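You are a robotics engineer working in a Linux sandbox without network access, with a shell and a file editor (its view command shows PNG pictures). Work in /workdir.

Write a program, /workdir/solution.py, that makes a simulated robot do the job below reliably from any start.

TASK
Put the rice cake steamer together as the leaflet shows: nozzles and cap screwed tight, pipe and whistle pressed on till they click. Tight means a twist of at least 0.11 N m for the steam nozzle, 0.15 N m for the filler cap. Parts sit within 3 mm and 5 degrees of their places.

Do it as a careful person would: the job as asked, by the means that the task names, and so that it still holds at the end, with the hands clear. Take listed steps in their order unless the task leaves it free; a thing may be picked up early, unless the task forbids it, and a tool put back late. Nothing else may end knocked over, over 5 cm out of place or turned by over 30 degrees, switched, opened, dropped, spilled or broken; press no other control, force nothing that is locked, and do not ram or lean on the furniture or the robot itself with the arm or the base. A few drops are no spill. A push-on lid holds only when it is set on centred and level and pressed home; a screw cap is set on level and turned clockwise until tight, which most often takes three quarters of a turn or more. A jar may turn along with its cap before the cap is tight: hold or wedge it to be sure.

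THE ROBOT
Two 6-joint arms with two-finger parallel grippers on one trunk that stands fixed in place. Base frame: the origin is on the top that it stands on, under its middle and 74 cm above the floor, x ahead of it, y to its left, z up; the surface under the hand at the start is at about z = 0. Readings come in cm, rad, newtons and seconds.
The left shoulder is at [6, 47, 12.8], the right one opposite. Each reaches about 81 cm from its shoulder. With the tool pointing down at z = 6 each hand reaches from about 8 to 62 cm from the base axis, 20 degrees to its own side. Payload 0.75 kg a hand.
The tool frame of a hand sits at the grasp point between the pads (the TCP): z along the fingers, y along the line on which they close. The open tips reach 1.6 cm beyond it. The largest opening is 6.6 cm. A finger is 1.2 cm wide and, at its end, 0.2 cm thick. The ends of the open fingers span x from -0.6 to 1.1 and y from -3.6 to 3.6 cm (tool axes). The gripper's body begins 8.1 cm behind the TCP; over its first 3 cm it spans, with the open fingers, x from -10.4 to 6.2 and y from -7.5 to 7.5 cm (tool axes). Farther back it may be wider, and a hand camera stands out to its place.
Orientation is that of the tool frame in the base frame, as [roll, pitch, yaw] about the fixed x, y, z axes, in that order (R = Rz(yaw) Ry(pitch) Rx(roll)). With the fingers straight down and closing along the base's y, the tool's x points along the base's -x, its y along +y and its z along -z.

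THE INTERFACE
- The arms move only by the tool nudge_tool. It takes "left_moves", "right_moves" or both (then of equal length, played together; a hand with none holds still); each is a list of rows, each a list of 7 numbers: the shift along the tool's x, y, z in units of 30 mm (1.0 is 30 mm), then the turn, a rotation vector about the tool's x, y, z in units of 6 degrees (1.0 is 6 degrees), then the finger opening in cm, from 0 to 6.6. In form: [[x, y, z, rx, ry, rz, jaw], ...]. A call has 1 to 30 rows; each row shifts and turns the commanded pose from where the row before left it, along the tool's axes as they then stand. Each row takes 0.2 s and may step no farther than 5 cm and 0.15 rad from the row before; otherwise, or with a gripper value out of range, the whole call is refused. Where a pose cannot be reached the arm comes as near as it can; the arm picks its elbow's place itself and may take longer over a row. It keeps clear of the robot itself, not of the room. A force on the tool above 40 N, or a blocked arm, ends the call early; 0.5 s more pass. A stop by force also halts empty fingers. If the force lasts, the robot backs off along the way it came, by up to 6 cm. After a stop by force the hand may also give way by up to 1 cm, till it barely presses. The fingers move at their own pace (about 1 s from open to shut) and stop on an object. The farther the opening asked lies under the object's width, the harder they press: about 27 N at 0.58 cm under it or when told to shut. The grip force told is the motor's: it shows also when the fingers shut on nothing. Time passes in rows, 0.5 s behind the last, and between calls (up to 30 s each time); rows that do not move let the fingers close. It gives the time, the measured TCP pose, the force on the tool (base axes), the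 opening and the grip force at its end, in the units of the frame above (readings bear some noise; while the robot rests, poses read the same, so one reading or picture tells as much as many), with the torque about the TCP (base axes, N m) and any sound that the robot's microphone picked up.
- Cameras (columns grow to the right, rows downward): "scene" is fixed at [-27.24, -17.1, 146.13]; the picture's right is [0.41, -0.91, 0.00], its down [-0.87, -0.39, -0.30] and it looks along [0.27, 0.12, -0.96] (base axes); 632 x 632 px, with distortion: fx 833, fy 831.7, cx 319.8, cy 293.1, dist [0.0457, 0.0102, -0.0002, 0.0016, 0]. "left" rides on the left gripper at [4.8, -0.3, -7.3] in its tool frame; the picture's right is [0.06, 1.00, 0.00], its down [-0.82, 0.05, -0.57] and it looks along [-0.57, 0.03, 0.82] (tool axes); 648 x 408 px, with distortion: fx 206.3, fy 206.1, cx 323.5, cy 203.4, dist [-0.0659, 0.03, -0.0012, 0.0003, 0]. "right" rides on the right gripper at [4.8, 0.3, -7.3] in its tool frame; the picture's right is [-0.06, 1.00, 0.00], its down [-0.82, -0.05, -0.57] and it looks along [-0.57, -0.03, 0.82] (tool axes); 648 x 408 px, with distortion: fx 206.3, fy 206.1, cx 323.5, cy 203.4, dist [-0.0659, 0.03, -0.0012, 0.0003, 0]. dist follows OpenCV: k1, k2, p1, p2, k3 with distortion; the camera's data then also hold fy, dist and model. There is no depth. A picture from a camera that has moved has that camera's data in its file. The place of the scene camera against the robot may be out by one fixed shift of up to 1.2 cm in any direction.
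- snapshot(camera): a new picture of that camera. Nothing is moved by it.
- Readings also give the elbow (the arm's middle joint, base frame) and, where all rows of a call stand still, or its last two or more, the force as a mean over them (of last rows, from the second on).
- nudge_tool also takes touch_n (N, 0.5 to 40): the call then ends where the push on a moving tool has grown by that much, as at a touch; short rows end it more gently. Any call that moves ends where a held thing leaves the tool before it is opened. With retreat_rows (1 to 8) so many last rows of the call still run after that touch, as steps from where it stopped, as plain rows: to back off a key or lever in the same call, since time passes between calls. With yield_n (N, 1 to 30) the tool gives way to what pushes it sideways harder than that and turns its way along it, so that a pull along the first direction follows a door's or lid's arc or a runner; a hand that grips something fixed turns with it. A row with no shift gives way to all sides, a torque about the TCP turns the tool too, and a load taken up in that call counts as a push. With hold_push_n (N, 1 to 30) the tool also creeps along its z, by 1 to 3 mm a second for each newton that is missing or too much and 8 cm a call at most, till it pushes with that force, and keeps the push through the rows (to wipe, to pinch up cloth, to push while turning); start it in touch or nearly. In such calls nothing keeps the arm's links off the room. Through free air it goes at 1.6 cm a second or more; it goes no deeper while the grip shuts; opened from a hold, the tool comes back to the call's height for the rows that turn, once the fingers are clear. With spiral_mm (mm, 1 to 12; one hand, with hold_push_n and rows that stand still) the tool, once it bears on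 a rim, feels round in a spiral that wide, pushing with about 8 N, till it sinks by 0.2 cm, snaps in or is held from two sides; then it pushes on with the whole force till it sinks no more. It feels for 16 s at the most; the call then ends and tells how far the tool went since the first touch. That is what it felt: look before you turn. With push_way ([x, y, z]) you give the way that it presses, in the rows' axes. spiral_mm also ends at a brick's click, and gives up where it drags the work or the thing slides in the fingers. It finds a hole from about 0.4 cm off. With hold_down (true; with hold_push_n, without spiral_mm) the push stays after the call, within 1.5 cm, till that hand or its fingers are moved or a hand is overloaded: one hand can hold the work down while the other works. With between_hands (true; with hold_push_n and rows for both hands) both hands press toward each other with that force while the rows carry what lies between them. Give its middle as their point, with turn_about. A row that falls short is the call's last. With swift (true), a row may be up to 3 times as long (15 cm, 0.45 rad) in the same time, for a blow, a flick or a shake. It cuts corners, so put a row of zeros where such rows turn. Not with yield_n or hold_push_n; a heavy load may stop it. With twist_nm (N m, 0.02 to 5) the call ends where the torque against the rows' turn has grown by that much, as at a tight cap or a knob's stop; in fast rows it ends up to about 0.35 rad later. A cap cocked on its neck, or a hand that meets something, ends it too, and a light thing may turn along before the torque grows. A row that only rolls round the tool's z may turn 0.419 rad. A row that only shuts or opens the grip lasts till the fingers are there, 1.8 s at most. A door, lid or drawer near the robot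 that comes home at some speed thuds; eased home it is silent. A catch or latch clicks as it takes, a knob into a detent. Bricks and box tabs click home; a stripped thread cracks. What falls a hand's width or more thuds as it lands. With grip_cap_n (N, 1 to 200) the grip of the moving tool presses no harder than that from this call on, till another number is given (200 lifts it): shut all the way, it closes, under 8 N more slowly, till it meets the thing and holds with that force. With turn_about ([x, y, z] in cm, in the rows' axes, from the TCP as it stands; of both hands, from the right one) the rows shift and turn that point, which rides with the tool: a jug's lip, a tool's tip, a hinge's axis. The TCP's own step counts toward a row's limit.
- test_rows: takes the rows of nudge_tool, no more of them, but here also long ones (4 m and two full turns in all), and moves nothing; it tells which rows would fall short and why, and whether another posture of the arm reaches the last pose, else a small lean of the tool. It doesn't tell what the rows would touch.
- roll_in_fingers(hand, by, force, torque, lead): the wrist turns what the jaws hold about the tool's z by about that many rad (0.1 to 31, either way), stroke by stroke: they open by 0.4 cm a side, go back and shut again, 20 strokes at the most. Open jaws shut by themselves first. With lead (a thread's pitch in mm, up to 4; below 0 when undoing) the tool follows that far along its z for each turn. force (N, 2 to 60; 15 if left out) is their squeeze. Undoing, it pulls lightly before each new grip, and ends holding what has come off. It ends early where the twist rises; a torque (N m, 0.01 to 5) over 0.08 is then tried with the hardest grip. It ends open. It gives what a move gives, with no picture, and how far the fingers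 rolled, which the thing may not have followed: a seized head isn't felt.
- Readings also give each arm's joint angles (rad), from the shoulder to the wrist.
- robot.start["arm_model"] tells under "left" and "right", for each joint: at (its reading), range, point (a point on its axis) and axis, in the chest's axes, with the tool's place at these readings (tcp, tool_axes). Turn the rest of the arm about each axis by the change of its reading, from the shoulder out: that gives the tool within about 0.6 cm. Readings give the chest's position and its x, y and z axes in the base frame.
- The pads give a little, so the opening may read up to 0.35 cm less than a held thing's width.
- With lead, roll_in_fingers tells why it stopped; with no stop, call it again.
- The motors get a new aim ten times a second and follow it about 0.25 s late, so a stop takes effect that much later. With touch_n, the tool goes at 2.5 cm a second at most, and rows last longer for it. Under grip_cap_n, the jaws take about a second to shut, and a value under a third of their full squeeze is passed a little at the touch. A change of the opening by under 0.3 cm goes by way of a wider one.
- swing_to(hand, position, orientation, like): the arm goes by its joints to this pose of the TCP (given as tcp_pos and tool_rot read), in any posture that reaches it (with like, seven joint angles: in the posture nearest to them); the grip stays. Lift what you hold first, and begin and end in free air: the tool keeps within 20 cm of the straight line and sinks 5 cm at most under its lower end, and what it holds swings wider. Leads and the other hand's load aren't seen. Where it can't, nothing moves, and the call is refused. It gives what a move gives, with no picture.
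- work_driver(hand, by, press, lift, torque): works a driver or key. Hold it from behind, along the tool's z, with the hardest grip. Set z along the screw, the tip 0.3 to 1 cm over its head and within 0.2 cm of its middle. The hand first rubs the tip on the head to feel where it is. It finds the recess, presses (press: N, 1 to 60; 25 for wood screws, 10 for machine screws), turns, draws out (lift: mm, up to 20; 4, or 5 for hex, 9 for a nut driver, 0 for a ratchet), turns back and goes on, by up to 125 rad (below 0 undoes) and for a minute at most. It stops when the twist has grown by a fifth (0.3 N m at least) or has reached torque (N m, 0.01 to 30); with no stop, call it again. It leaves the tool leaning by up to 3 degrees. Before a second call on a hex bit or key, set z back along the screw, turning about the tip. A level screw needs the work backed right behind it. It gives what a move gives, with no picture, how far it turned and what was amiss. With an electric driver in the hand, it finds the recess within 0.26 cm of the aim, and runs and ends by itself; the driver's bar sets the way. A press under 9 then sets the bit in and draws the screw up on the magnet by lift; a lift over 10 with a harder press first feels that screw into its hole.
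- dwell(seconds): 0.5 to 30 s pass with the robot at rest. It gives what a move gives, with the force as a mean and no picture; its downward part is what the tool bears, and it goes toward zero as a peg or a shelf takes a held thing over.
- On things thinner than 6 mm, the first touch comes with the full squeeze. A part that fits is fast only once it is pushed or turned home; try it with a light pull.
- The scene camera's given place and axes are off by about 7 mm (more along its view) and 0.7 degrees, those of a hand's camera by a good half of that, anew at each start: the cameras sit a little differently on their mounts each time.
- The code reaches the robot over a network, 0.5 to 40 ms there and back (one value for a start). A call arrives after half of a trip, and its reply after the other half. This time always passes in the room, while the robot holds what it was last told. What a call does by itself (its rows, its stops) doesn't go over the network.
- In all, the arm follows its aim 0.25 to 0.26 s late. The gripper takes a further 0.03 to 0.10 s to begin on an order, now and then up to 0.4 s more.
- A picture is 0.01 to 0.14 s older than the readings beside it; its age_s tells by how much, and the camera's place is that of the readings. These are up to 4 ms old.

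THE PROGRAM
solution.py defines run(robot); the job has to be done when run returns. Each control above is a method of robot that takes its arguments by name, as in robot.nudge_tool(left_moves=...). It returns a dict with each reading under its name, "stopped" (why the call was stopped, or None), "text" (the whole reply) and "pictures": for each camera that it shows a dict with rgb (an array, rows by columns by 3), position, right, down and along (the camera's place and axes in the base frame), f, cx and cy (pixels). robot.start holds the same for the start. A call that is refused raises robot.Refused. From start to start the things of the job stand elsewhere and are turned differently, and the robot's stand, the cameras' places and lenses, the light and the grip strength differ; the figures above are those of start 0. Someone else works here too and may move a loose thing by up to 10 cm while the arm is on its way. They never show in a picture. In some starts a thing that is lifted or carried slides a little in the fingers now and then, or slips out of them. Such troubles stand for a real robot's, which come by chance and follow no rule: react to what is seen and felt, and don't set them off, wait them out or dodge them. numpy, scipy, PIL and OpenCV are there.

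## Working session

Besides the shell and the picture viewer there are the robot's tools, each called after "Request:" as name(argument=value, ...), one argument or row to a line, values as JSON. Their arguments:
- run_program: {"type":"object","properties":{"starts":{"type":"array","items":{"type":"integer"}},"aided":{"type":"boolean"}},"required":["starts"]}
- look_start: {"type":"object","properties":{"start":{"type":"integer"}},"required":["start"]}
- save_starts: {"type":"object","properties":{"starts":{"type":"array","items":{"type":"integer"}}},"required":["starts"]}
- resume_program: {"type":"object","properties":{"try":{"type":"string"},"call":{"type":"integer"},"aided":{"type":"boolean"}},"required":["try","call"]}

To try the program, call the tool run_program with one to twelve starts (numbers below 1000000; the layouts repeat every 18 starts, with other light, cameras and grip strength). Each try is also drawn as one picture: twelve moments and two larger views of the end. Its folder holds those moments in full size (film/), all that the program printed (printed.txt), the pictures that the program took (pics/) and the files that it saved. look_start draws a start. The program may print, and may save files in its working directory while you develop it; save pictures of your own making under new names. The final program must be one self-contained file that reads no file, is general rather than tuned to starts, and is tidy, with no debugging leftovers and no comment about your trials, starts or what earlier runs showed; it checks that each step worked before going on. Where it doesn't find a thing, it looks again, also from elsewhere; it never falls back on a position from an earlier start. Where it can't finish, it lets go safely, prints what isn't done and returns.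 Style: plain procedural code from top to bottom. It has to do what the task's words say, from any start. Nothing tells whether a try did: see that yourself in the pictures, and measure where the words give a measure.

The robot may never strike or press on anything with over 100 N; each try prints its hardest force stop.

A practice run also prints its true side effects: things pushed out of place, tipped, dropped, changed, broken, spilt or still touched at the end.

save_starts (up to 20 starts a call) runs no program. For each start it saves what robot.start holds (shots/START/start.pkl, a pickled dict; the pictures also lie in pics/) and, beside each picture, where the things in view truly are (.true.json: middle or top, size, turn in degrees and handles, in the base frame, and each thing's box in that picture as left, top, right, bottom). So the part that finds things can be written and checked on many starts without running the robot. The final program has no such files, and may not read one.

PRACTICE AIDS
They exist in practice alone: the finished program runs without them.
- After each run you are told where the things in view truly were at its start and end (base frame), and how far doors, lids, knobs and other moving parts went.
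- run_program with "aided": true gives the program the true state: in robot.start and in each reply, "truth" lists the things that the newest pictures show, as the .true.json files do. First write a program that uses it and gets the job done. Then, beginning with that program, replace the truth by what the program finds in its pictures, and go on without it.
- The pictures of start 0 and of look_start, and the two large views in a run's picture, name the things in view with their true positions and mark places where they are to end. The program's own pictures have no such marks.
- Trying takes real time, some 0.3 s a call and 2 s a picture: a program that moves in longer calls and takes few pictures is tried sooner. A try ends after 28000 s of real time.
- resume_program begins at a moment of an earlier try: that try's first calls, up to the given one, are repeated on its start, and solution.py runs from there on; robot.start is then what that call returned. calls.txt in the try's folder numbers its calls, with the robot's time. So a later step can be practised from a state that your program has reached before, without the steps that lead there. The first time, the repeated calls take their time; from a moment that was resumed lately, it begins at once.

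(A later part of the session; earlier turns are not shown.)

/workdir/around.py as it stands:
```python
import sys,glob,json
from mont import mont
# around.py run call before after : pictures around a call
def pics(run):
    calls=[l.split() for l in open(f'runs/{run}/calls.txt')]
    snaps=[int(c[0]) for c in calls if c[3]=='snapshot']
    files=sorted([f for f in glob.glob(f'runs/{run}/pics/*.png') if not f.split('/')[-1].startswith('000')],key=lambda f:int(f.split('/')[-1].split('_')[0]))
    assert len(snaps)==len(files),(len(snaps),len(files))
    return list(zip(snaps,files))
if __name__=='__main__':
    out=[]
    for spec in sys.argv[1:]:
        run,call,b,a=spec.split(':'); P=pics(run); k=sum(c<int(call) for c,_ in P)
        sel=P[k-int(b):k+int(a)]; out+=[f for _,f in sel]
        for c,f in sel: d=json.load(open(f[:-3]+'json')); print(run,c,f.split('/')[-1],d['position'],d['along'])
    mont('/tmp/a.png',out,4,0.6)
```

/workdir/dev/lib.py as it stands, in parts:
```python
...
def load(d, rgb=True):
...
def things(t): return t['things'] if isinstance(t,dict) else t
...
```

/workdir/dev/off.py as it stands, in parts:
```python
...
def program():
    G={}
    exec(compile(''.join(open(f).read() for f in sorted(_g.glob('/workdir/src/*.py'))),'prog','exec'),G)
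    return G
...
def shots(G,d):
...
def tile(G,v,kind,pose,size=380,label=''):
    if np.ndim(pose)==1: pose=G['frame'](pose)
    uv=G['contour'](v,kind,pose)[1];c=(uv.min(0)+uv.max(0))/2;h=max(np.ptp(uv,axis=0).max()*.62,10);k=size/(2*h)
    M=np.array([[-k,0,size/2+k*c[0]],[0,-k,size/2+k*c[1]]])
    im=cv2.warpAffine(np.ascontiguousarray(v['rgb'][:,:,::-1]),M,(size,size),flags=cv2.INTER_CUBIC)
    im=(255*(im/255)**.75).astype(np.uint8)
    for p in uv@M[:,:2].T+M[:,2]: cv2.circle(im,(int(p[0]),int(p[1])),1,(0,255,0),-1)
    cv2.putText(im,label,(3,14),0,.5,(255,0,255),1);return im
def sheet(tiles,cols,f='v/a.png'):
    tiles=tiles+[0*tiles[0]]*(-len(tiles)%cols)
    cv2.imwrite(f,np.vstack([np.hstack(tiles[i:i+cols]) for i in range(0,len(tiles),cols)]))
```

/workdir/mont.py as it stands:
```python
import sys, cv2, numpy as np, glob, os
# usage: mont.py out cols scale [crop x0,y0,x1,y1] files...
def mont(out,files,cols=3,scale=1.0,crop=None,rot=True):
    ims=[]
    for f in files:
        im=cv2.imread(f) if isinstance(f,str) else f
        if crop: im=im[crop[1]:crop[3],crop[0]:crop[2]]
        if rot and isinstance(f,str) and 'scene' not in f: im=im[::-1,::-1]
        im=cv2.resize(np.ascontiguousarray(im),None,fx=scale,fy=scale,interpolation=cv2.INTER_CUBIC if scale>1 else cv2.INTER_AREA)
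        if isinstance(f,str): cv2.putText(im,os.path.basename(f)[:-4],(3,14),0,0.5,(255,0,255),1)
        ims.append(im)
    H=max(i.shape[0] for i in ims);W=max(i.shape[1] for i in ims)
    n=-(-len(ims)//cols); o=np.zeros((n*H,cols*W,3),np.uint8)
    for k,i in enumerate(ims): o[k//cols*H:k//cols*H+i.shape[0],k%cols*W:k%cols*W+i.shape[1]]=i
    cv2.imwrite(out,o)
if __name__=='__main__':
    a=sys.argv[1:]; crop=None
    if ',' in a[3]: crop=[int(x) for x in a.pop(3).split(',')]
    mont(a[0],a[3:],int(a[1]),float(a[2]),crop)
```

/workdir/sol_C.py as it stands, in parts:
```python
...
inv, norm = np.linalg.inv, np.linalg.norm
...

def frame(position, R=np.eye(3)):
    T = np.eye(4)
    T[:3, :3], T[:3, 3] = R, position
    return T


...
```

View /tmp/ends.png

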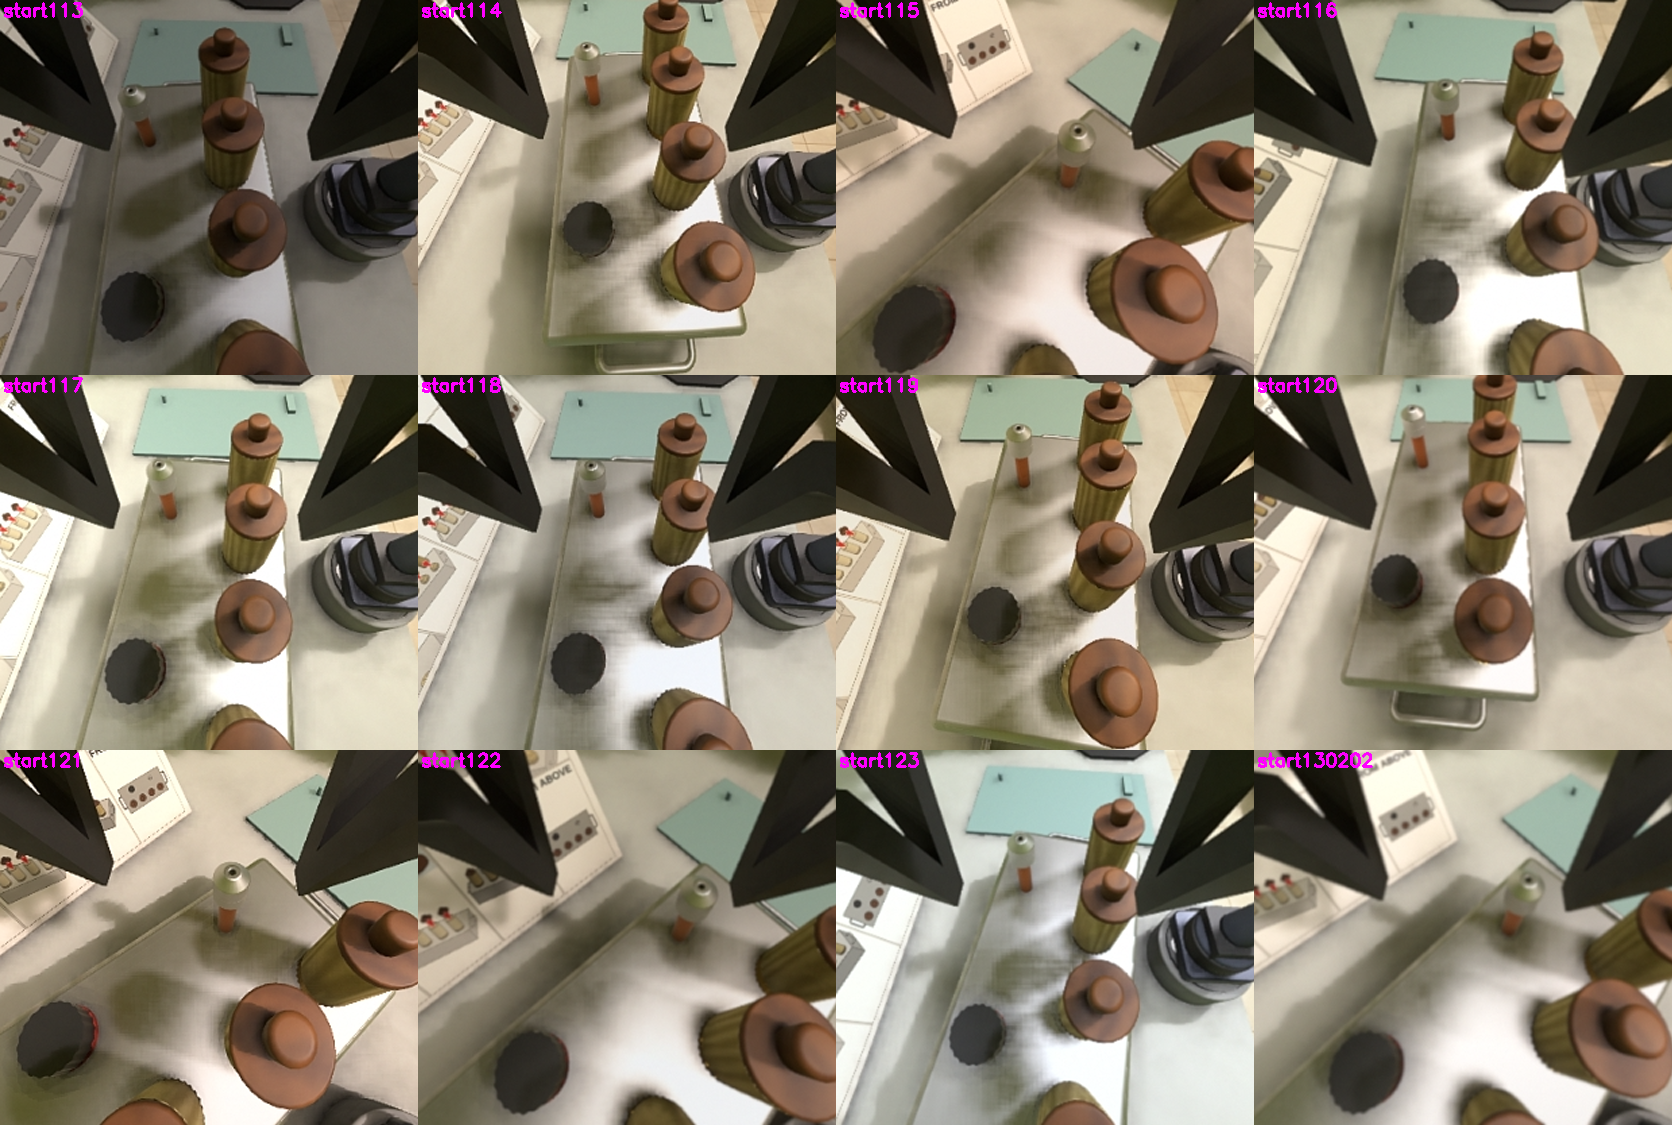

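```bash
cd /workdir && sed -n 572,624p runs/052_start123/calls.txt | awk '{printf "%s:%s:%s ",$1,$2,substr($4,1,2)}'; echo; python3 around.py 052_start123:590:4:4 052_start113:93:3:5
```

```text
572:1130.5:te 573:1134.5:nu 574:1134.5:sn 575:1135.8:nu 576:1137.0:nu 577:1138.1:nu 578:1139.2:nu 579:1140.3:nu 580:1142.5:nu 581:1142.8:te 582:1144.2:nu 583:1144.2:sn 584:1145.4:nu 585:1146.7:nu 586:1147.9:nu 587:1149.0:nu 588:1150.2:nu 589:1151.3:nu 590:1152.4:nu 591:1153.5:nu 592:1154.7:nu 593:1154.7:sn 594:1156.8:nu 595:1174.0:nu 596:1174.7:sw 597:1176.0:nu 598:1177.9:nu 599:1178.1:te 600:1181.2:nu 601:1181.3:sn 602:1183.0:nu 603:1184.2:nu 604:1185.3:nu 605:1185.3:sn 606:1187.0:nu 607:1188.2:nu 608:1189.3:nu 609:1190.6:nu 610:1192.1:nu 611:1192.1:sn 612:1192.6:te 613:1196.3:nu 614:1196.3:sn 615:1197.7:nu 616:1199.0:nu 617:1200.2:nu 618:1200.2:sn 619:1202.3:nu 620:1206.8:nu 621:1207.5:sw 622:1207.5:sn 623:1209.0:nu 624:1210.3:nu 
052_start123 566 616_right.png [25.69, -33.97, 17.79] [0.1086, 0.5706, -0.8139]
052_start123 571 621_right.png [25.67, -34.13, 16.0] [0.1094, 0.5697, -0.8145]
052_start123 574 624_right.png [18.01, -7.88, 25.05] [0.2237, 0.5577, -0.7994]
052_start123 583 633_right.png [17.93, -8.03, 25.16] [0.2219, 0.5636, -0.7957]
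052_start123 593 644_right.png [17.64, -9.01, 22.31] [0.2244, 0.5744, -0.7872]
052_start123 601 652_right.png [16.24, -32.34, 17.83] [0.3748, 0.4351, -0.8186]
052_start123 605 656_right.png [16.16, -32.34, 13.97] [0.372, 0.4294, -0.8229]
052_start123 611 662_right.png [16.11, -32.48, 13.16] [0.376, 0.4274, -0.8222]
052_start113 82 097_right.png [0.09, -24.04, 11.85] [0.4567, -0.6221, -0.6359]
052_start113 85 101_right.png [16.25, 3.95, 21.04] [0.2507, 0.7023, -0.6663]
052_start113 89 105_right.png [17.85, 2.85, 18.17] [0.2475, 0.7049, -0.6647]
052_start113 93 110_right.png [18.22, 2.75, 16.46] [0.2536, 0.6829, -0.685]
052_start113 95 112_right.png [18.22, 2.9, 16.6] [0.2384, 0.674, -0.6993]
052_start113 98 115_right.png [18.29, 2.61, 19.68] [0.2392, 0.6693, -0.7035]
052_start113 102 120_left.png [19.55, 19.35, 21.68] [0.0179, -0.82, -0.5721]
052_start113 105 123_left.png [14.02, 17.03, 21.65] [0.5382, -0.5782, -0.6132]
```

View /tmp/a.png

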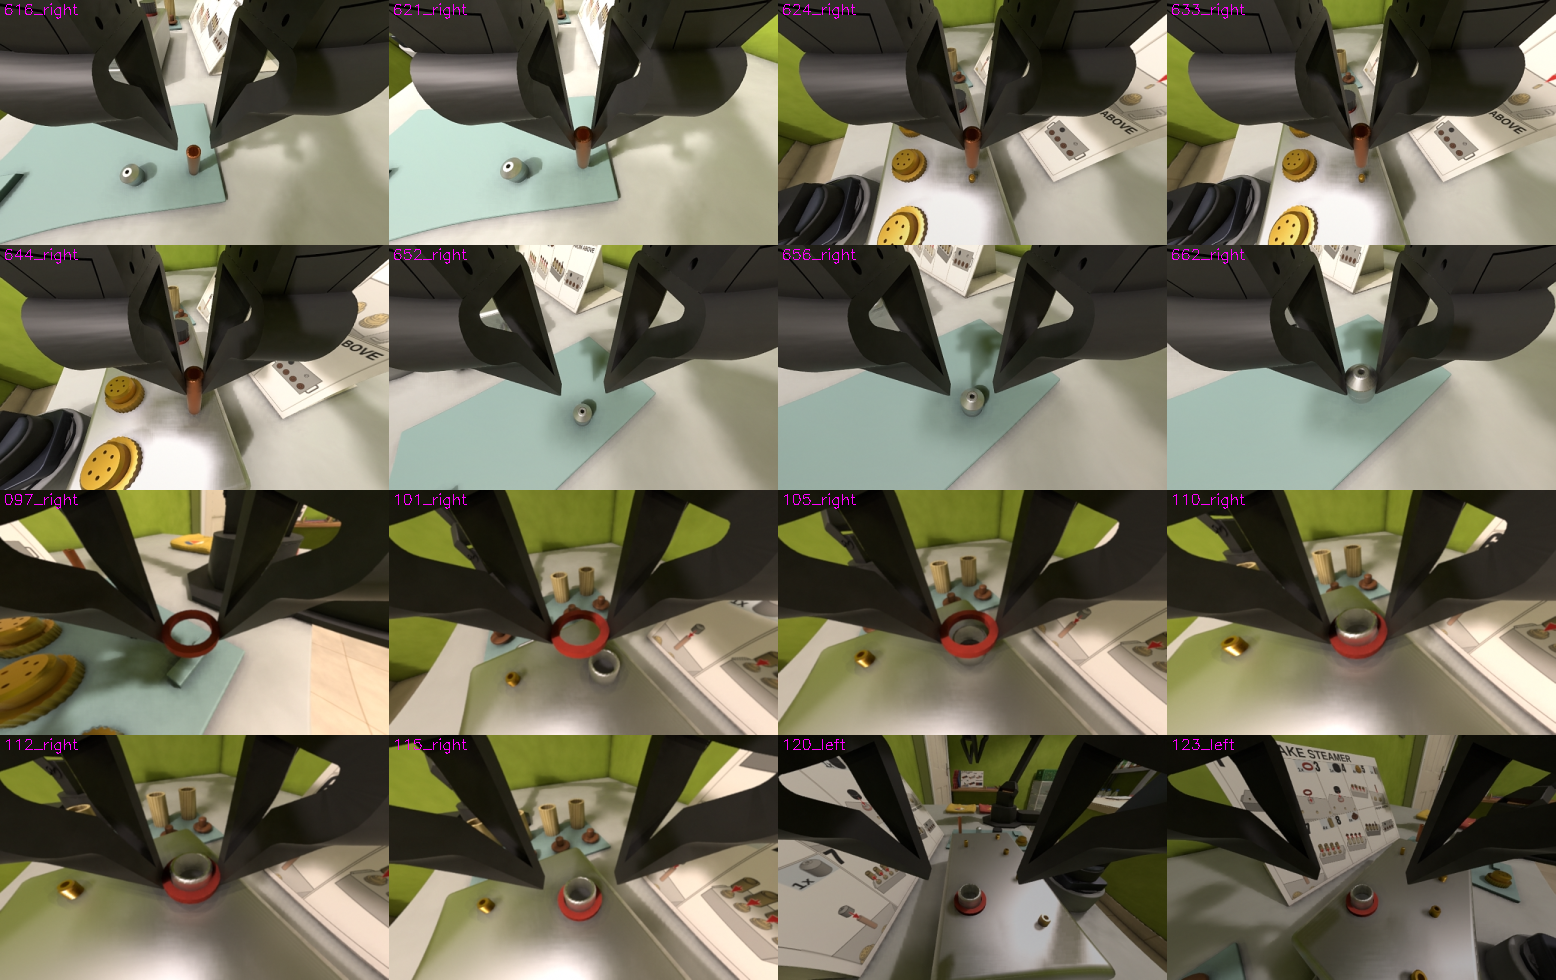

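```bash
cd /workdir && cat > solution.py <<'E'
def run(robot):
    def show(tag, r):
        print(tag, r['right_tcp_pos'], r['right_contact_force'], r['right_joint angles'], r.get('heard'), r['stopped'] if 'stopped' in r else '')
    show('at', robot.start)
    for c in ('right', 'scene'):
        robot.snapshot(camera=c)
    still = [[0] * 7] * 2
    for k in range(4):
        show('down', robot.nudge_tool(right_moves=[[0, 0, 0.07, 0, 0, 0, 0]] + still))
    robot.snapshot(camera='right')
    for k in range(10):
        show('up', robot.nudge_tool(right_moves=[[0, 0, -0.17, 0, 0, 0, 0]] + still))
    for k in range(8):
        show('down', robot.nudge_tool(right_moves=[[0, 0, 0.13, 0, 0, 0, 0]] + still))
E
```

```text
(no output)
```

Request:
resume_program(
  try="052_start123",
  call=578,
)

```text
start 123: the program ran to its end; ended at 1164 s after 25 calls; force stops 0; side effects: putu pipe is still touched; picture: runs/053_start123/film.png
truly, at the start (base frame, cm): boiler middle [16.1, 3.4, 5.1], turned -100.0 degrees; bamboo mould middle [27.2, 36.0, 4.3], turned 91.0 degrees; mould lid middle [27.3, 28.0, 2.4], turned 91.0 degrees; bamboo mould middle [19.8, 35.9, 4.3], turned 91.0 degrees; mould lid middle [19.9, 27.9, 2.4], turned 91.0 degrees; bamboo mould middle [12.4, 35.8, 4.3], turned 91.0 degrees; mould lid middle [12.5, 27.8, 2.4], turned 91.0 degrees; bamboo mould middle [6.2, 32.8, 4.3], turned 69.0 degrees; mould lid middle [5.1, 27.6, 2.4], turned 91.0 degrees; sealing ring middle [4.4, -28.4, 1.9], turned 87.0 degrees; steam nozzle middle [26.9, -21.5, 2.1], turned 87.0 degrees; steam nozzle middle [19.5, -21.1, 2.1], turned 87.0 degrees; steam nozzle middle [12.1, -20.8, 2.1], turned 87.0 degrees; steam nozzle middle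 [4.7, -20.4, 2.1], turned 87.0 degrees; filler cap middle [11.8, -28.8, 1.8], turned 87.0 degrees; whistle pipe middle [26.5, -29.5, 4.1], turned 87.0 degrees
truly, at the end (base frame, cm): boiler middle [16.3, 3.2, 5.1], turned -99.0 degrees; bamboo mould middle [27.2, 36.0, 4.3], turned 91.0 degrees; mould lid middle [27.3, 28.0, 2.4], turned 91.0 degrees; bamboo mould middle [19.8, 35.9, 4.3], turned 91.0 degrees; mould lid middle [19.9, 27.9, 2.4], turned 91.0 degrees; bamboo mould middle [12.4, 35.8, 4.3], turned 91.0 degrees; mould lid middle [12.5, 27.8, 2.4], turned 91.0 degrees; bamboo mould middle [6.2, 32.8, 4.3], turned 69.0 degrees; mould lid middle [5.1, 27.6, 2.4], turned 91.0 degrees; sealing ring middle [21.4, 9.1, 8.7], turned -56.0 degrees; steam nozzle middle [14.5, 13.5, 9.7], turned 160.0 degrees; steam nozzle middle [13.5, 7.0, 9.7], turned 81.0 degrees; steam nozzle middle [12.5, 0.5, 9.7], turned 95.0 degrees; steam nozzle middle [11.4, -6.1, 9.7], turned 76.0 degrees; filler cap middle [21.3, 9.1, 9.9], turned -7.0 degrees; whistle pipe middle [19.3, -4.0, 13.6], turned 94.0 degrees
at [19.54, -4.06, 16.21] [1.9, 5.9, 16.4] [1.251, 0.286, 0.0, 1.41, 0.031, 1.393, 0.038] None None
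down [19.58, -3.99, 16.17] [3.1, 7.1, 17.3] [1.251, 0.286, 0.0, 1.412, 0.031, 1.384, 0.038] None None
down [19.59, -3.94, 16.13] [3.5, 8.7, 18.9] [1.251, 0.284, 0.0, 1.415, 0.031, 1.377, 0.038] None None
down [19.61, -3.83, 16.08] [2.7, 7.4, 19.6] [1.251, 0.284, 0.0, 1.419, 0.031, 1.37, 0.038] None None
down [19.62, -3.82, 15.98] [4.2, 8.2, 20.8] [1.251, 0.283, 0.0, 1.424, 0.031, 1.363, 0.038] None None
up [19.59, -3.99, 15.95] [-0.5, -3.6, 7.4] [1.251, 0.283, 0.0, 1.424, 0.031, 1.37, 0.038] None None
up [19.47, -4.19, 15.94] [-1.3, -6.7, 2.4] [1.251, 0.284, 0.0, 1.421, 0.031, 1.386, 0.038] None None
up [19.41, -4.34, 15.81] [-2.3, -9.2, -4.0] [1.251, 0.293, 0.0, 1.412, 0.033, 1.407, 0.038] None None
up [19.42, -4.36, 16.15] [-2.1, -8.8, -5.0] [1.251, 0.295, 0.0, 1.4, 0.033, 1.422, 0.038] None None
up [19.41, -4.37, 16.56] [-2.6, -9.0, -4.0] [1.251, 0.295, 0.0, 1.386, 0.033, 1.44, 0.038] None None
up [19.38, -4.39, 16.9] [-2.3, -6.7, -4.7] [1.251, 0.295, 0.0, 1.374, 0.033, 1.454, 0.038] None None
up [19.37, -4.45, 17.22] [-2.8, -6.1, -4.9] [1.251, 0.295, 0.0, 1.363, 0.033, 1.47, 0.038] None None
up [19.4, -4.33, 17.75] [-2.7, -4.5, -3.6] [1.251, 0.295, 0.0, 1.346, 0.033, 1.484, 0.038] None None
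up [19.38, -4.44, 18.05] [-2.7, -5.1, -4.6] [1.251, 0.295, 0.0, 1.335, 0.033, 1.499, 0.038] None None
up [19.4, -4.43, 18.55] [-1.8, -5.6, -5.0] [1.251, 0.295, 0.0, 1.319, 0.033, 1.517, 0.038] None None
down [19.42, -4.38, 18.57] [0.2, 2.8, 1.4] [1.251, 0.295, 0.0, 1.318, 0.033, 1.513, 0.038] None None
down [19.46, -4.24, 18.4] [1.5, 6.0, 3.6] [1.251, 0.295, 0.0, 1.325, 0.033, 1.501, 0.038] None None
down [19.47, -4.23, 18.08] [2.5, 6.0, 3.2] [1.251, 0.295, 0.0, 1.333, 0.033, 1.489, 0.038] None None
down [19.5, -4.19, 17.88] [1.8, 4.3, 3.8] [1.251, 0.295, 0.0, 1.342, 0.033, 1.478, 0.038] None None
down [19.5, -4.2, 17.56] [1.2, 4.3, 3.5] [1.251, 0.295, 0.0, 1.353, 0.033, 1.468, 0.038] None None
down [19.48, -4.2, 17.17] [1.5, 5.5, 3.6] [1.251, 0.295, 0.0, 1.365, 0.033, 1.454, 0.038] None None
down [19.48, -4.25, 16.75] [0.7, 4.9, 3.4] [1.251, 0.295, 0.0, 1.379, 0.033, 1.44, 0.038] None None
down [19.48, -4.19, 16.43] [1.4, 3.1, 3.1] [1.251, 0.295, 0.0, 1.389, 0.033, 1.426, 0.038] None None
```

```bash
cd /workdir && cp sol_C.py solution.py && ls runs/053*/pics
```

```text
630_right.json
630_right.png
631_scene.json
631_scene.png
636_right.json
636_right.png
```

```bash
cd /workdir && python3 - <<'E'
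import cv2,numpy as np,json
fs=['runs/052_start123/pics/621_right.png','runs/052_start123/pics/624_right.png','runs/053_start123/pics/630_right.png','runs/053_start123/pics/636_right.png','runs/052_start123/pics/633_right.png','runs/052_start123/pics/644_right.png']
T=[]
for f in fs:
    print(f,json.load(open(f[:-3]+'json'))['position'])
    im=cv2.imread(f)[::-1,::-1][190:330,270:380]
    c=cv2.resize(im,None,fx=2.4,fy=2.4,interpolation=cv2.INTER_CUBIC); cv2.putText(c,f.split('/')[-1],(3,14),0,.5,(255,0,255),1); T.append(c)
top=np.hstack(T)
s=cv2.imread('runs/053_start123/pics/631_scene.png'); s=cv2.resize(s[120:480,200:560],None,fx=2,fy=2,interpolation=cv2.INTER_CUBIC)
r=cv2.resize(cv2.imread('runs/053_start123/pics/630_right.png')[::-1,::-1],(864,544))
bot=np.zeros((720,top.shape[1],3),np.uint8); bot[:,:720]=s; bot[:544,720:720+864]=r
cv2.imwrite('/tmp/a.png',np.vstack([top,bot]))
E
```

```text
runs/052_start123/pics/621_right.png [25.67, -34.13, 16.0]
runs/052_start123/pics/624_right.png [18.01, -7.88, 25.05]
runs/053_start123/pics/630_right.png [17.71, -8.86, 23.26]
runs/053_start123/pics/636_right.png [17.74, -8.75, 22.92]
runs/052_start123/pics/633_right.png [17.93, -8.03, 25.16]
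runs/052_start123/pics/644_right.png [17.64, -9.01, 22.31]
```

View /tmp/a.png

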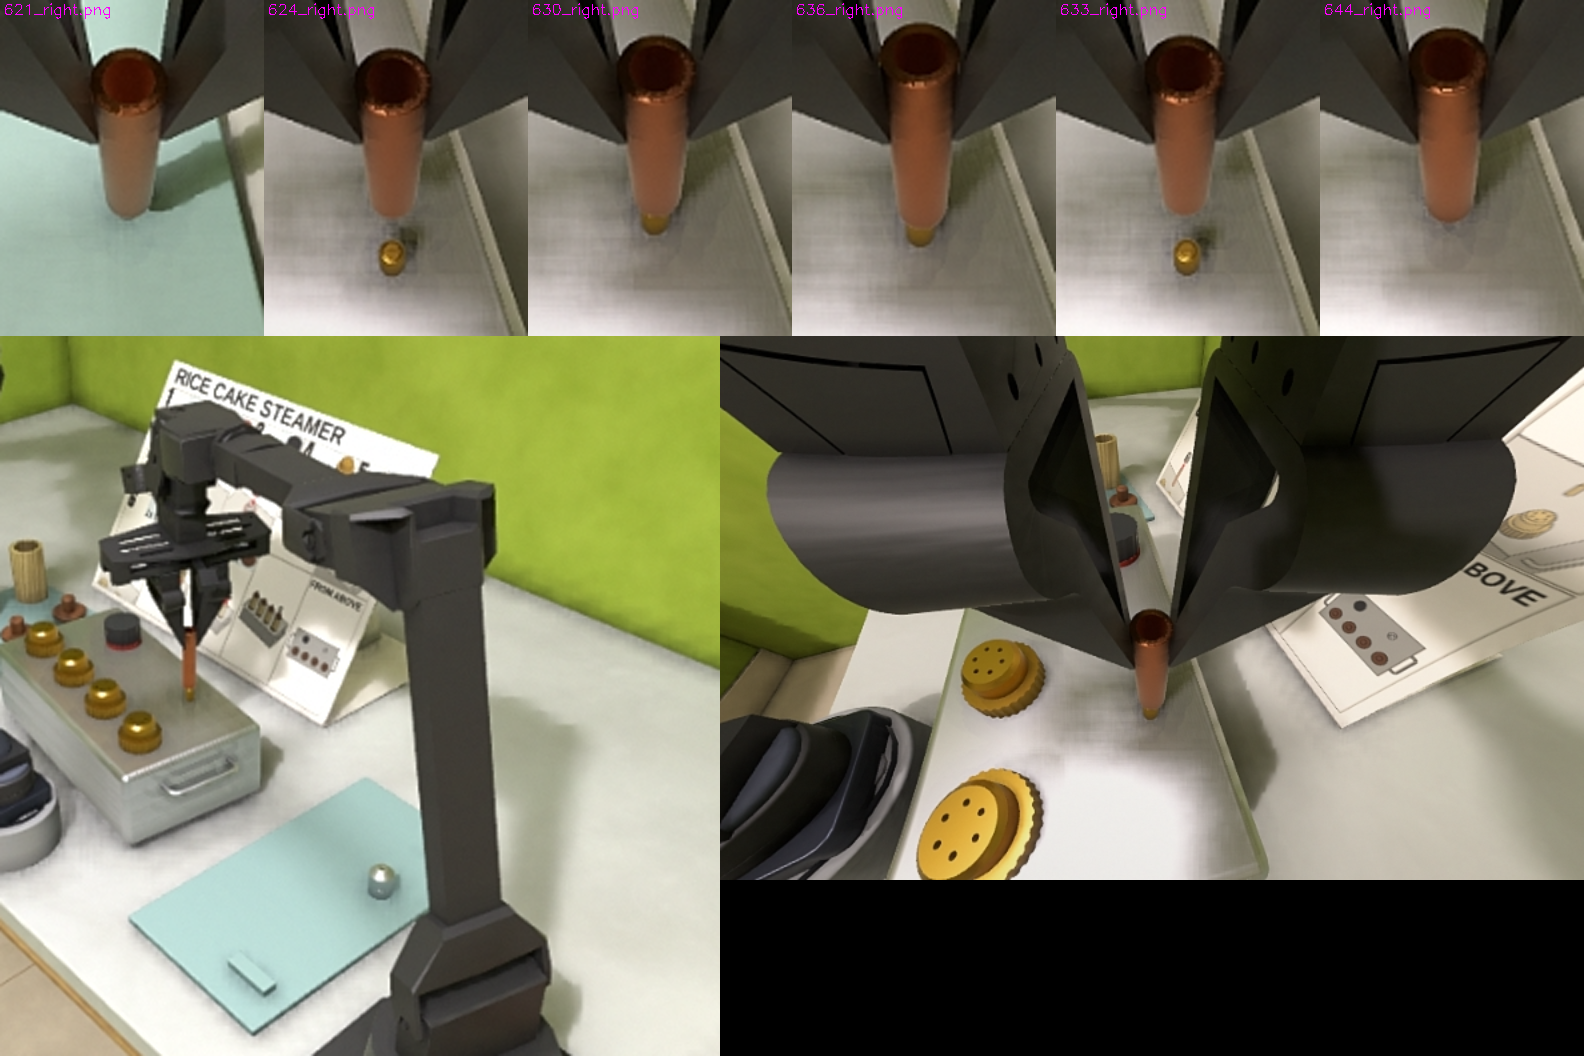

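```bash
cd /workdir && cat > t93.py <<'E'
from dev.off import *
G=program(); frame=G['frame']; inv=np.linalg.inv
import pickle
st=pickle.load(open('shots/0/start.pkl','rb'))
class R: start=st
G['set_up'](R); arm=G['arms']['right']
def view(f,width=1.2):
    v=json.load(open(f[:-3]+'json')); v['rgb']=cv2.imread(f)[:,:,::-1].copy()
    arm['lens']=dict({k:v[k] for k in('f','fy','cx','cy','dist')},size=v['rgb'].shape[:2])
    tool=G['camera_pose'](v)@inv(arm['mount'])
    v.update(q=G['posture'](arm,tool),width=width)
    return G['develop'](arm,v)
grip0=lambda part:inv(G['grasp_pose'](part,0))@G['pose_of'](part)
T=[]
for f in ['052_start123/pics/621','052_start123/pics/624','052_start123/pics/633','052_start123/pics/644','051_start1207/pics/641','051_start5531/pics/608']:
    v=view('runs/%s_right.png'%f); g=grip0(dict(kind='pipe',foot=np.array([10,10,.8]))); out=[]
    for s in np.arange(-0.8,2.1,0.4):
        pose,q,_=G['fit']([v],'pipe',G['raised'](v['tool']@g,-s),np.array([0.1,0.1,0.1,0.025,0.02,0]),G['WIDE'])
        out.append((q,s,(inv(v['tool'])@pose)[:3,3],pose))
    print(f,g[:3,3]); [print('   %.1f q %.2f'%(s,q),p) for q,s,p,_ in out]
    T.append(tile(G,v,'pipe',max(out,key=lambda o:o[0])[3],260,f[-3:]))
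    T.append(tile(G,v,'pipe',out[2][3],260,f[-3:]+' from 0'))
sheet(T[::2]+T[1::2],6,'/tmp/a.png')
E
python3 t93.py
```

```text
052_start123/pics/621 [0.35 0.   5.05]
   -0.8 q 0.31 [0.46 0.09 4.24]
   -0.4 q 0.35 [0.51 0.11 4.66]
   0.0 q 0.43 [0.55 0.12 5.07]
   0.4 q 0.38 [0.51 0.11 5.4 ]
   0.8 q 0.48 [0.72 0.12 5.83]
   1.2 q 0.63 [0.64 0.12 6.26]
   1.6 q 0.65 [0.55 0.11 6.65]
   2.0 q 0.57 [0.48 0.11 6.95]
052_start123/pics/624 [0.35 0.   5.05]
   -0.8 q 0.34 [0.44 0.1  4.26]
   -0.4 q 0.37 [0.51 0.07 4.66]
   0.0 q 0.45 [0.51 0.09 5.09]
   0.4 q 0.44 [0.45 0.09 5.41]
   0.8 q 0.42 [0.55 0.11 5.78]
   1.2 q 0.60 [0.62 0.11 6.28]
   1.6 q 0.66 [0.53 0.11 6.66]
   2.0 q 0.62 [0.46 0.1  6.95]
052_start123/pics/633 [0.35 0.   5.05]
   -0.8 q 0.36 [0.44 0.09 4.25]
   -0.4 q 0.40 [0.45 0.09 4.68]
   0.0 q 0.45 [0.44 0.11 5.02]
   0.4 q 0.40 [0.43 0.11 5.41]
   0.8 q 0.61 [0.61 0.12 5.89]
   1.2 q 0.67 [0.54 0.11 6.27]
   1.6 q 0.62 [0.47 0.11 6.53]
   2.0 q 0.59 [0.39 0.1  6.95]
052_start123/pics/644 [0.35 0.   5.05]
   -0.8 q 0.31 [0.43 0.01 4.27]
   -0.4 q 0.28 [0.44 0.01 4.62]
   0.0 q 0.29 [0.4  0.01 4.99]
   0.4 q 0.46 [0.64 0.05 5.53]
   0.8 q 0.56 [0.61 0.03 5.89]
   1.2 q 0.61 [0.75 0.08 6.15]
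   1.6 q 0.53 [0.67 0.09 6.56]
   2.0 q 0.49 [0.58 0.09 7.05]
051_start1207/pics/641 [0.35 0.   5.05]
   -0.8 q 0.42 [0.5  0.24 4.26]
   -0.4 q 0.58 [0.4  0.24 4.68]
   0.0 q 0.53 [0.3  0.24 5.04]
   0.4 q 0.52 [0.2  0.24 5.38]
   0.8 q 0.37 [0.42 0.22 5.92]
   1.2 q 0.41 [0.42 0.22 6.28]
   1.6 q 0.40 [0.37 0.23 6.65]
   2.0 q 0.24 [0.35 0.04 7.04]
051_start5531/pics/608 [0.35 0.   5.05]
   -0.8 q 0.30 [ 0.46 -0.1   4.27]
   -0.4 q 0.32 [ 0.48 -0.1   4.63]
   0.0 q 0.32 [ 0.47 -0.09  5.01]
   0.4 q 0.63 [ 0.72 -0.05  5.49]
   0.8 q 0.63 [ 0.64 -0.06  5.84]
   1.2 q 0.53 [ 0.56 -0.07  6.16]
   1.6 q 0.45 [ 0.46 -0.06  6.59]
   2.0 q 0.41 [ 0.37 -0.08  6.95]
```

View /tmp/a.png

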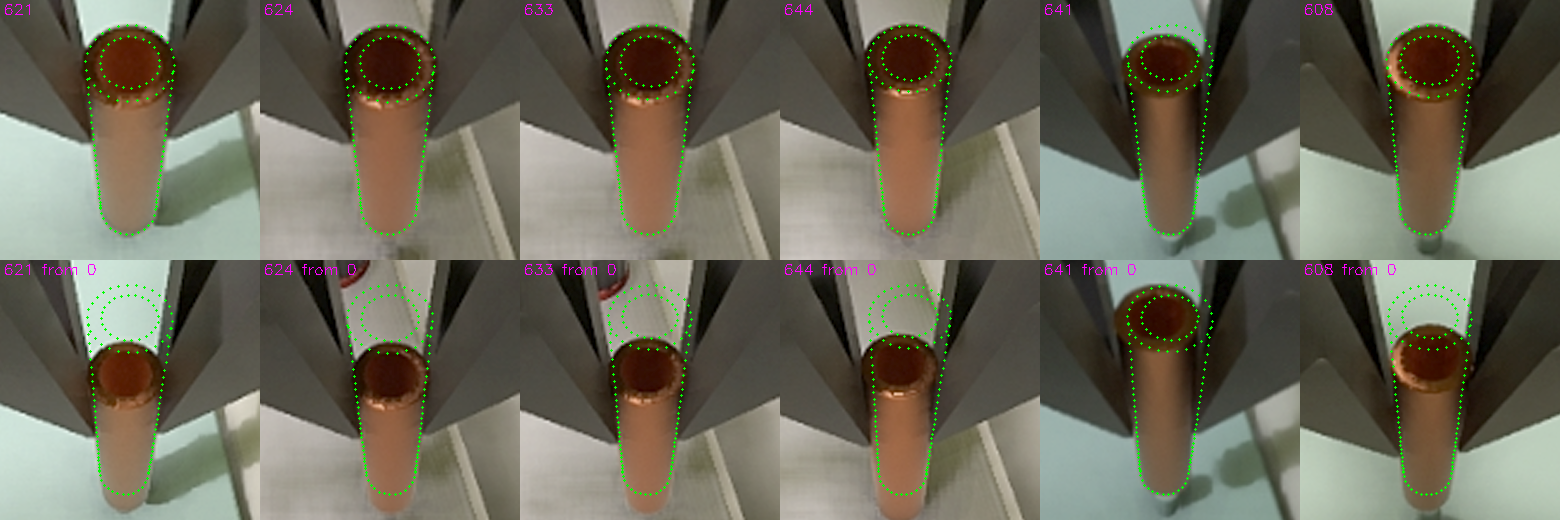

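```bash
cd /workdir && cat > t94.py <<'E'
import sys
from dev.off import *
from multiprocessing import Pool
def one(d):
    cv2.setNumThreads(1)
    G=program(); G['trace']=lambda *a:None; inv=np.linalg.inv; out=[]
    for n,arm,v in shots(G,d):
        p=arm['held']
        if p and p['quality']==0 and 'axis' not in p:
            kind=p['kind']; slack=np.array([0.1,0.1,0.1,0.025,0.02,0]); known=v['tool']@p['grip']
            pose,q0,_=G['fit']([v],kind,known,slack,G['WIDE'])
            best=(q0,0,q0)
            for rise in -np.arange(0.4,max(G['clearance'](kind)-1.5,1.3),0.4):
                o,m,_=G['fit']([v],kind,G['raised'](known,rise),slack,G['WIDE'])
                if m-0.03-0.05*abs(rise)>best[0]: best=(m-0.03-0.05*abs(rise),rise,m)
            tr=[t for t in (things(v['truth']) if v['truth'] else []) if np.hypot(*(np.array(t['centre'][:2])-known[:2,3]))<1]
            tz=[round(t['foot_top_z'][0]-known[2,3],2) for t in tr]
            out.append((d,n,kind,q0,best[1],best[2],tz))
    return out
if __name__=='__main__':
    ds=[f.split('/')[1] for f in sorted(glob.glob('runs/03[367]*/log.pkl'))]
    with Pool(os.cpu_count()) as P: rows=sum(P.map(one,ds),[])
    pickle.dump(rows,open('/tmp/t94.pkl','wb'))
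    for k in sorted({r[2] for r in rows}):
        R=[r for r in rows if r[2]==k]; print(k,len(R),'q0 pct',np.percentile([r[3] for r in R],[0,5,50,95]),'changed',sum(r[4]!=0 for r in R))
    for r in rows:
        if r[4]!=0: print(r[0],r[1],r[2],'q0 %.2f rise %.1f q %.2f'%r[3:6],'true dz',r[6],'(old rule searched)' if r[3]<0.4224 else 'NEW')
E
nproc; time OMP_NUM_THREADS=1 OPENBLAS_NUM_THREADS=1 python3 t94.py
```

```text
2
cap 35 q0 pct [0.45 0.49 0.66 0.72] changed 0
lid 123 q0 pct [0.5  0.57 0.64 0.68] changed 0
mould 136 q0 pct [0.33 0.6  0.71 0.79] changed 2
nozzle 138 q0 pct [0.48 0.61 0.7  0.76] changed 0
pipe 34 q0 pct [0.57 0.67 0.74 0.81] changed 2
ring 35 q0 pct [0.63 0.64 0.72 0.84] changed 0
whistle 35 q0 pct [0.46 0.51 0.6  0.68] changed 0
033_start26 523 pipe q0 0.57 rise -0.4 q 0.67 true dz [np.float64(0.01)] NEW
033_start37 968 mould q0 0.33 rise -1.6 q 0.70 true dz [np.float64(-1.88)] (old rule searched)
036_start45 747 mould q0 0.41 rise -1.6 q 0.76 true dz [np.float64(-1.81)] (old rule searched)
037_start62 540 pipe q0 0.63 rise -0.4 q 0.71 true dz [np.float64(-0.06)] NEW
real	2m11.267s
user	3m22.326s
sys	0m9.452s
```

```bash
cd /workdir && python3 - <<'E'
import cv2,numpy as np,json
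from around import pics
P=[(c,f) for c,f in pics('052_start114') if 60<c<215]
T=[]
for c,f in P:
    im=cv2.imread(f)[::-1,::-1][170:370,225:425]
    t=cv2.resize(im,None,fx=1.3,fy=1.3,interpolation=cv2.INTER_CUBIC); cv2.putText(t,'%d z%.1f'%(c,json.load(open(f[:-3]+'json'))['position'][2]),(3,14),0,.5,(255,0,255),1); T.append(t)
T+=[0*T[0]]*(-len(T)%6)
cv2.imwrite('/tmp/a.png',np.vstack([np.hstack(T[i:i+6]) for i in range(0,len(T),6)]))
E
sed -n 122,212p runs/052_start114/calls.txt | awk '{printf "%s:%s:%s ",$1,$2,substr($4,1,2)}'
```

```text
122:196.2:te 123:196.2:te 124:199.9:nu 125:199.9:sn 126:201.7:nu 127:202.9:nu 128:204.6:nu 129:214.3:nu 130:217.2:nu 131:218.0:sw 132:218.0:sn 133:219.3:nu 134:225.1:nu 135:226.2:nu 136:227.9:nu 137:236.4:nu 138:239.4:nu 139:240.1:sw 140:240.1:sn 141:241.4:nu 142:247.2:nu 143:248.3:nu 144:250.0:nu 145:259.4:nu 146:262.3:nu 147:263.0:sw 148:263.0:sn 149:264.4:nu 150:270.1:nu 151:271.2:nu 152:272.9:nu 153:281.5:nu 154:284.4:nu 155:285.1:sw 156:285.2:sn 157:286.5:nu 158:292.3:nu 159:294.0:nu 160:303.7:nu 161:306.7:nu 162:307.4:sw 163:307.4:sn 164:308.8:nu 165:314.5:nu 166:315.7:nu 167:316.8:nu 168:317.9:nu 169:319.0:nu 170:320.8:nu 171:321.7:nu 172:322.6:nu 173:323.5:nu 174:324.4:nu 175:325.3:nu 176:326.3:nu 177:327.2:nu 178:328.1:nu 179:329.0:nu 180:329.9:nu 181:330.9:nu 182:331.8:nu 183:332.7:nu 184:333.6:nu 185:334.5:nu 186:335.4:nu 187:336.4:nu 188:337.3:nu 189:338.2:nu 190:339.1:nu 191:340.0:nu 192:340.9:nu 193:341.9:nu 194:342.8:nu 195:343.7:nu 196:345.0:nu 197:347.3:nu 198:349.1:nu 199:356.0:nu 200:357.6:nu 201:358.3:sw 202:358.3:sn 203:359.6:nu 204:364.8:nu 205:365.9:nu 206:367.6:nu 207:368.6:nu 208:369.5:nu 209:370.4:nu 210:371.7:nu 211:373.4:nu 212:373.7:te 
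```

View /tmp/a.png

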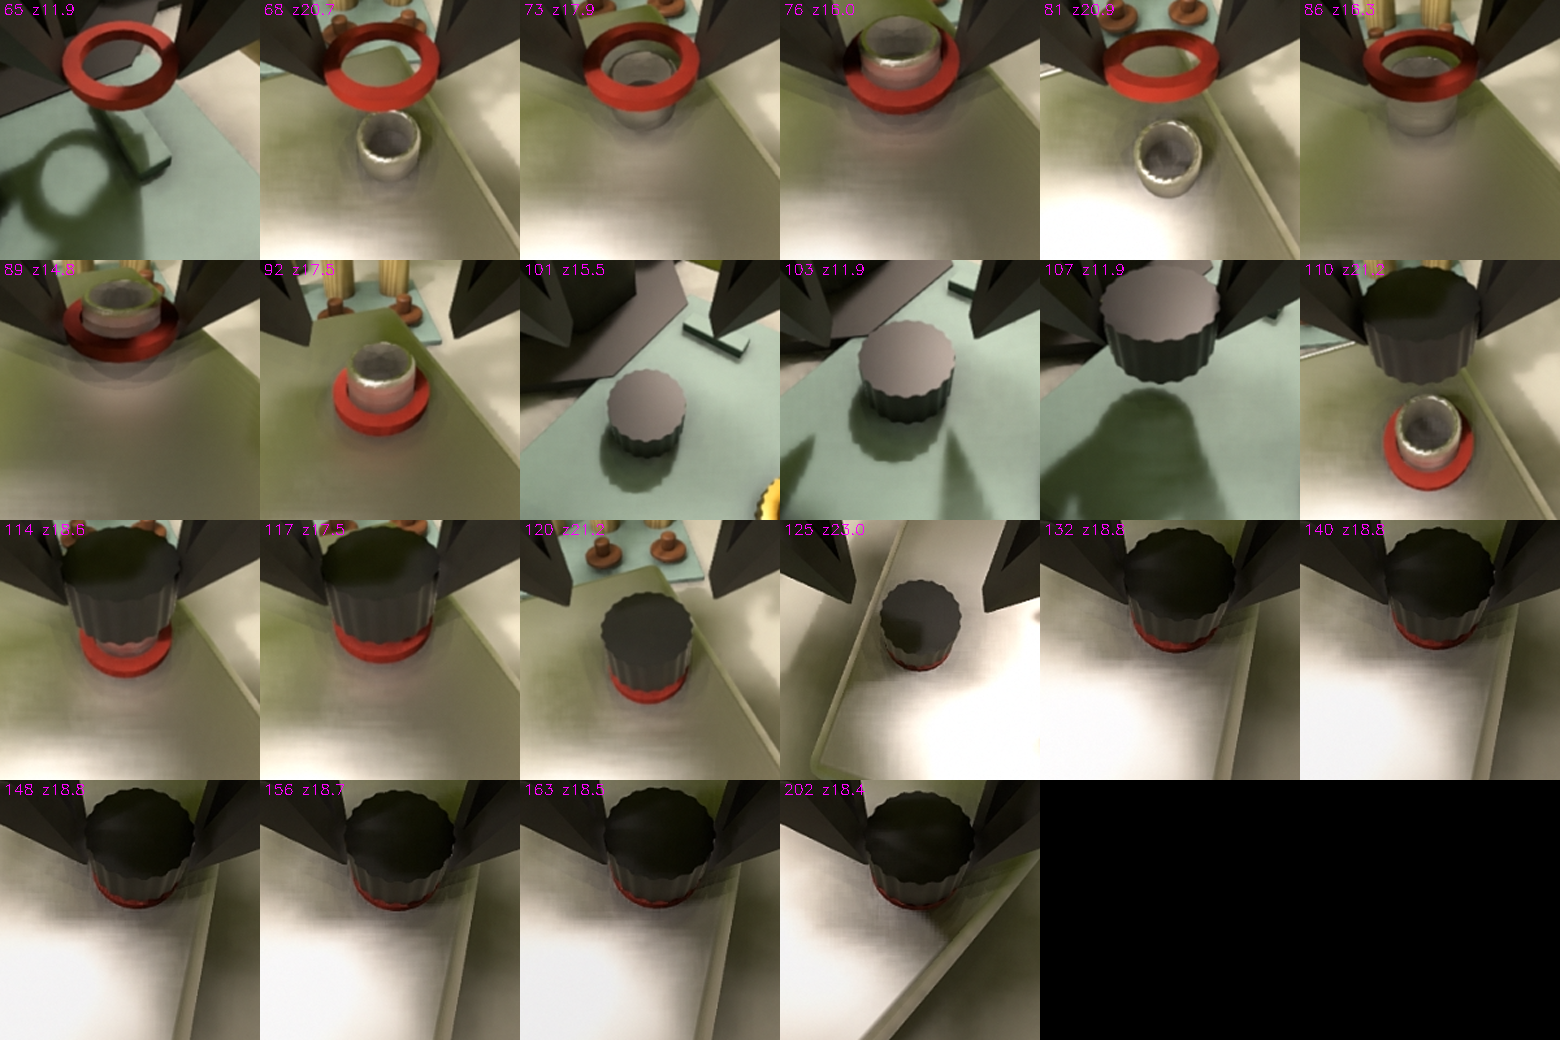

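Request:
save_starts(
  starts=[123],
)

```text
shots/123: start.pkl, pics/000_scene.true.json, pics/000_right.true.json, pics/000_left.true.json
```

```bash
cd /workdir && cat > t95.py <<'E'
from dev.off import *
from around import pics
import pickle
G=program(); frame=G['frame']; inv=np.linalg.inv; G['trace']=print
class R: start=pickle.load(open('shots/123/start.pkl','rb'))
G['set_up'](R); arm=G['arms']['right']
def view(f,width):
    v=json.load(open(f[:-3]+'json')); v['rgb']=cv2.imread(f)[:,:,::-1].copy()
    tool=G['camera_pose'](v)@inv(arm['mount']); e=arm['errors']; arm['errors']=np.zeros(15)
    v.update(q=G['posture'](arm,tool),width=width); arm['errors']=e
    return G['develop'](arm,v)
P=dict(pics('052_start123'))
V=[view(f,6.6) for c,f in P.items() if c<52 and 'right' in f]; print(len(V))
parts=G['solve_survey'](arm,V[:5],V[5:11],G['STOCK']['right'])
pipe=[p for p in parts if p['kind']=='pipe'][0]; print(pipe)
for q0 in (0,0.6):
    part=dict(pipe); part.update(grip=inv(G['grasp_pose'](part,0))@G['pose_of'](part),quality=q0); arm['held']=part; arm['width']=1.2
    print('start quality',q0)
    for c in (571,574,583,593):
        G['measure_grip'](arm,view(P[c],1.2)); print('     ->',c,part['grip'][:3,3])
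E
python3 t95.py
```

```text
11
calibrated [0.18 0.37] 64 [ 0.    0.35 -0.12 -1.48 -0.7  -1.86]
{'kind': 'pipe', 'foot': array([ 26.98, -29.71,   0.8 ]), 'merit': np.float64(1.6719425705665958)}
start quality 0
  grip [0.14 0.02 0.02] [-1.4 -0.4] q 0.43 w 1.20
     -> 571 [0.49 0.02 5.07]
  grip [ 0.12 -0.01  0.03] [-1.1  0.6] q 0.46 w 1.20
     -> 574 [0.61 0.   5.1 ]
  grip [-0.04 -0.01 -0.05] [-1.   1.1] q 0.47 w 1.20
     -> 583 [ 0.57 -0.01  5.05]
  grip [ 0.18  0.01 -0.05] [-2.2 -0.7] q 0.47 w 1.20
     -> 593 [0.74 0.   4.99]
start quality 0.6
  grip [-0.02  0.    1.29] [1.5 0.1] q 0.69 w 1.20
     -> 571 [0.33 0.   6.34]
  grip [-0.03 -0.02  0.02] [0.2 0.2] q 0.68 w 1.20
     -> 574 [ 0.31 -0.01  6.36]
  grip [-0.07  0.02 -0.11] [-0.9 -0.2] q 0.70 w 1.20
     -> 583 [0.24 0.01 6.25]
  grip [ 0.22 -0.04 -0.1 ] [-2.9  0.2] q 0.70 w 1.20
     -> 593 [ 0.46 -0.03  6.15]
```

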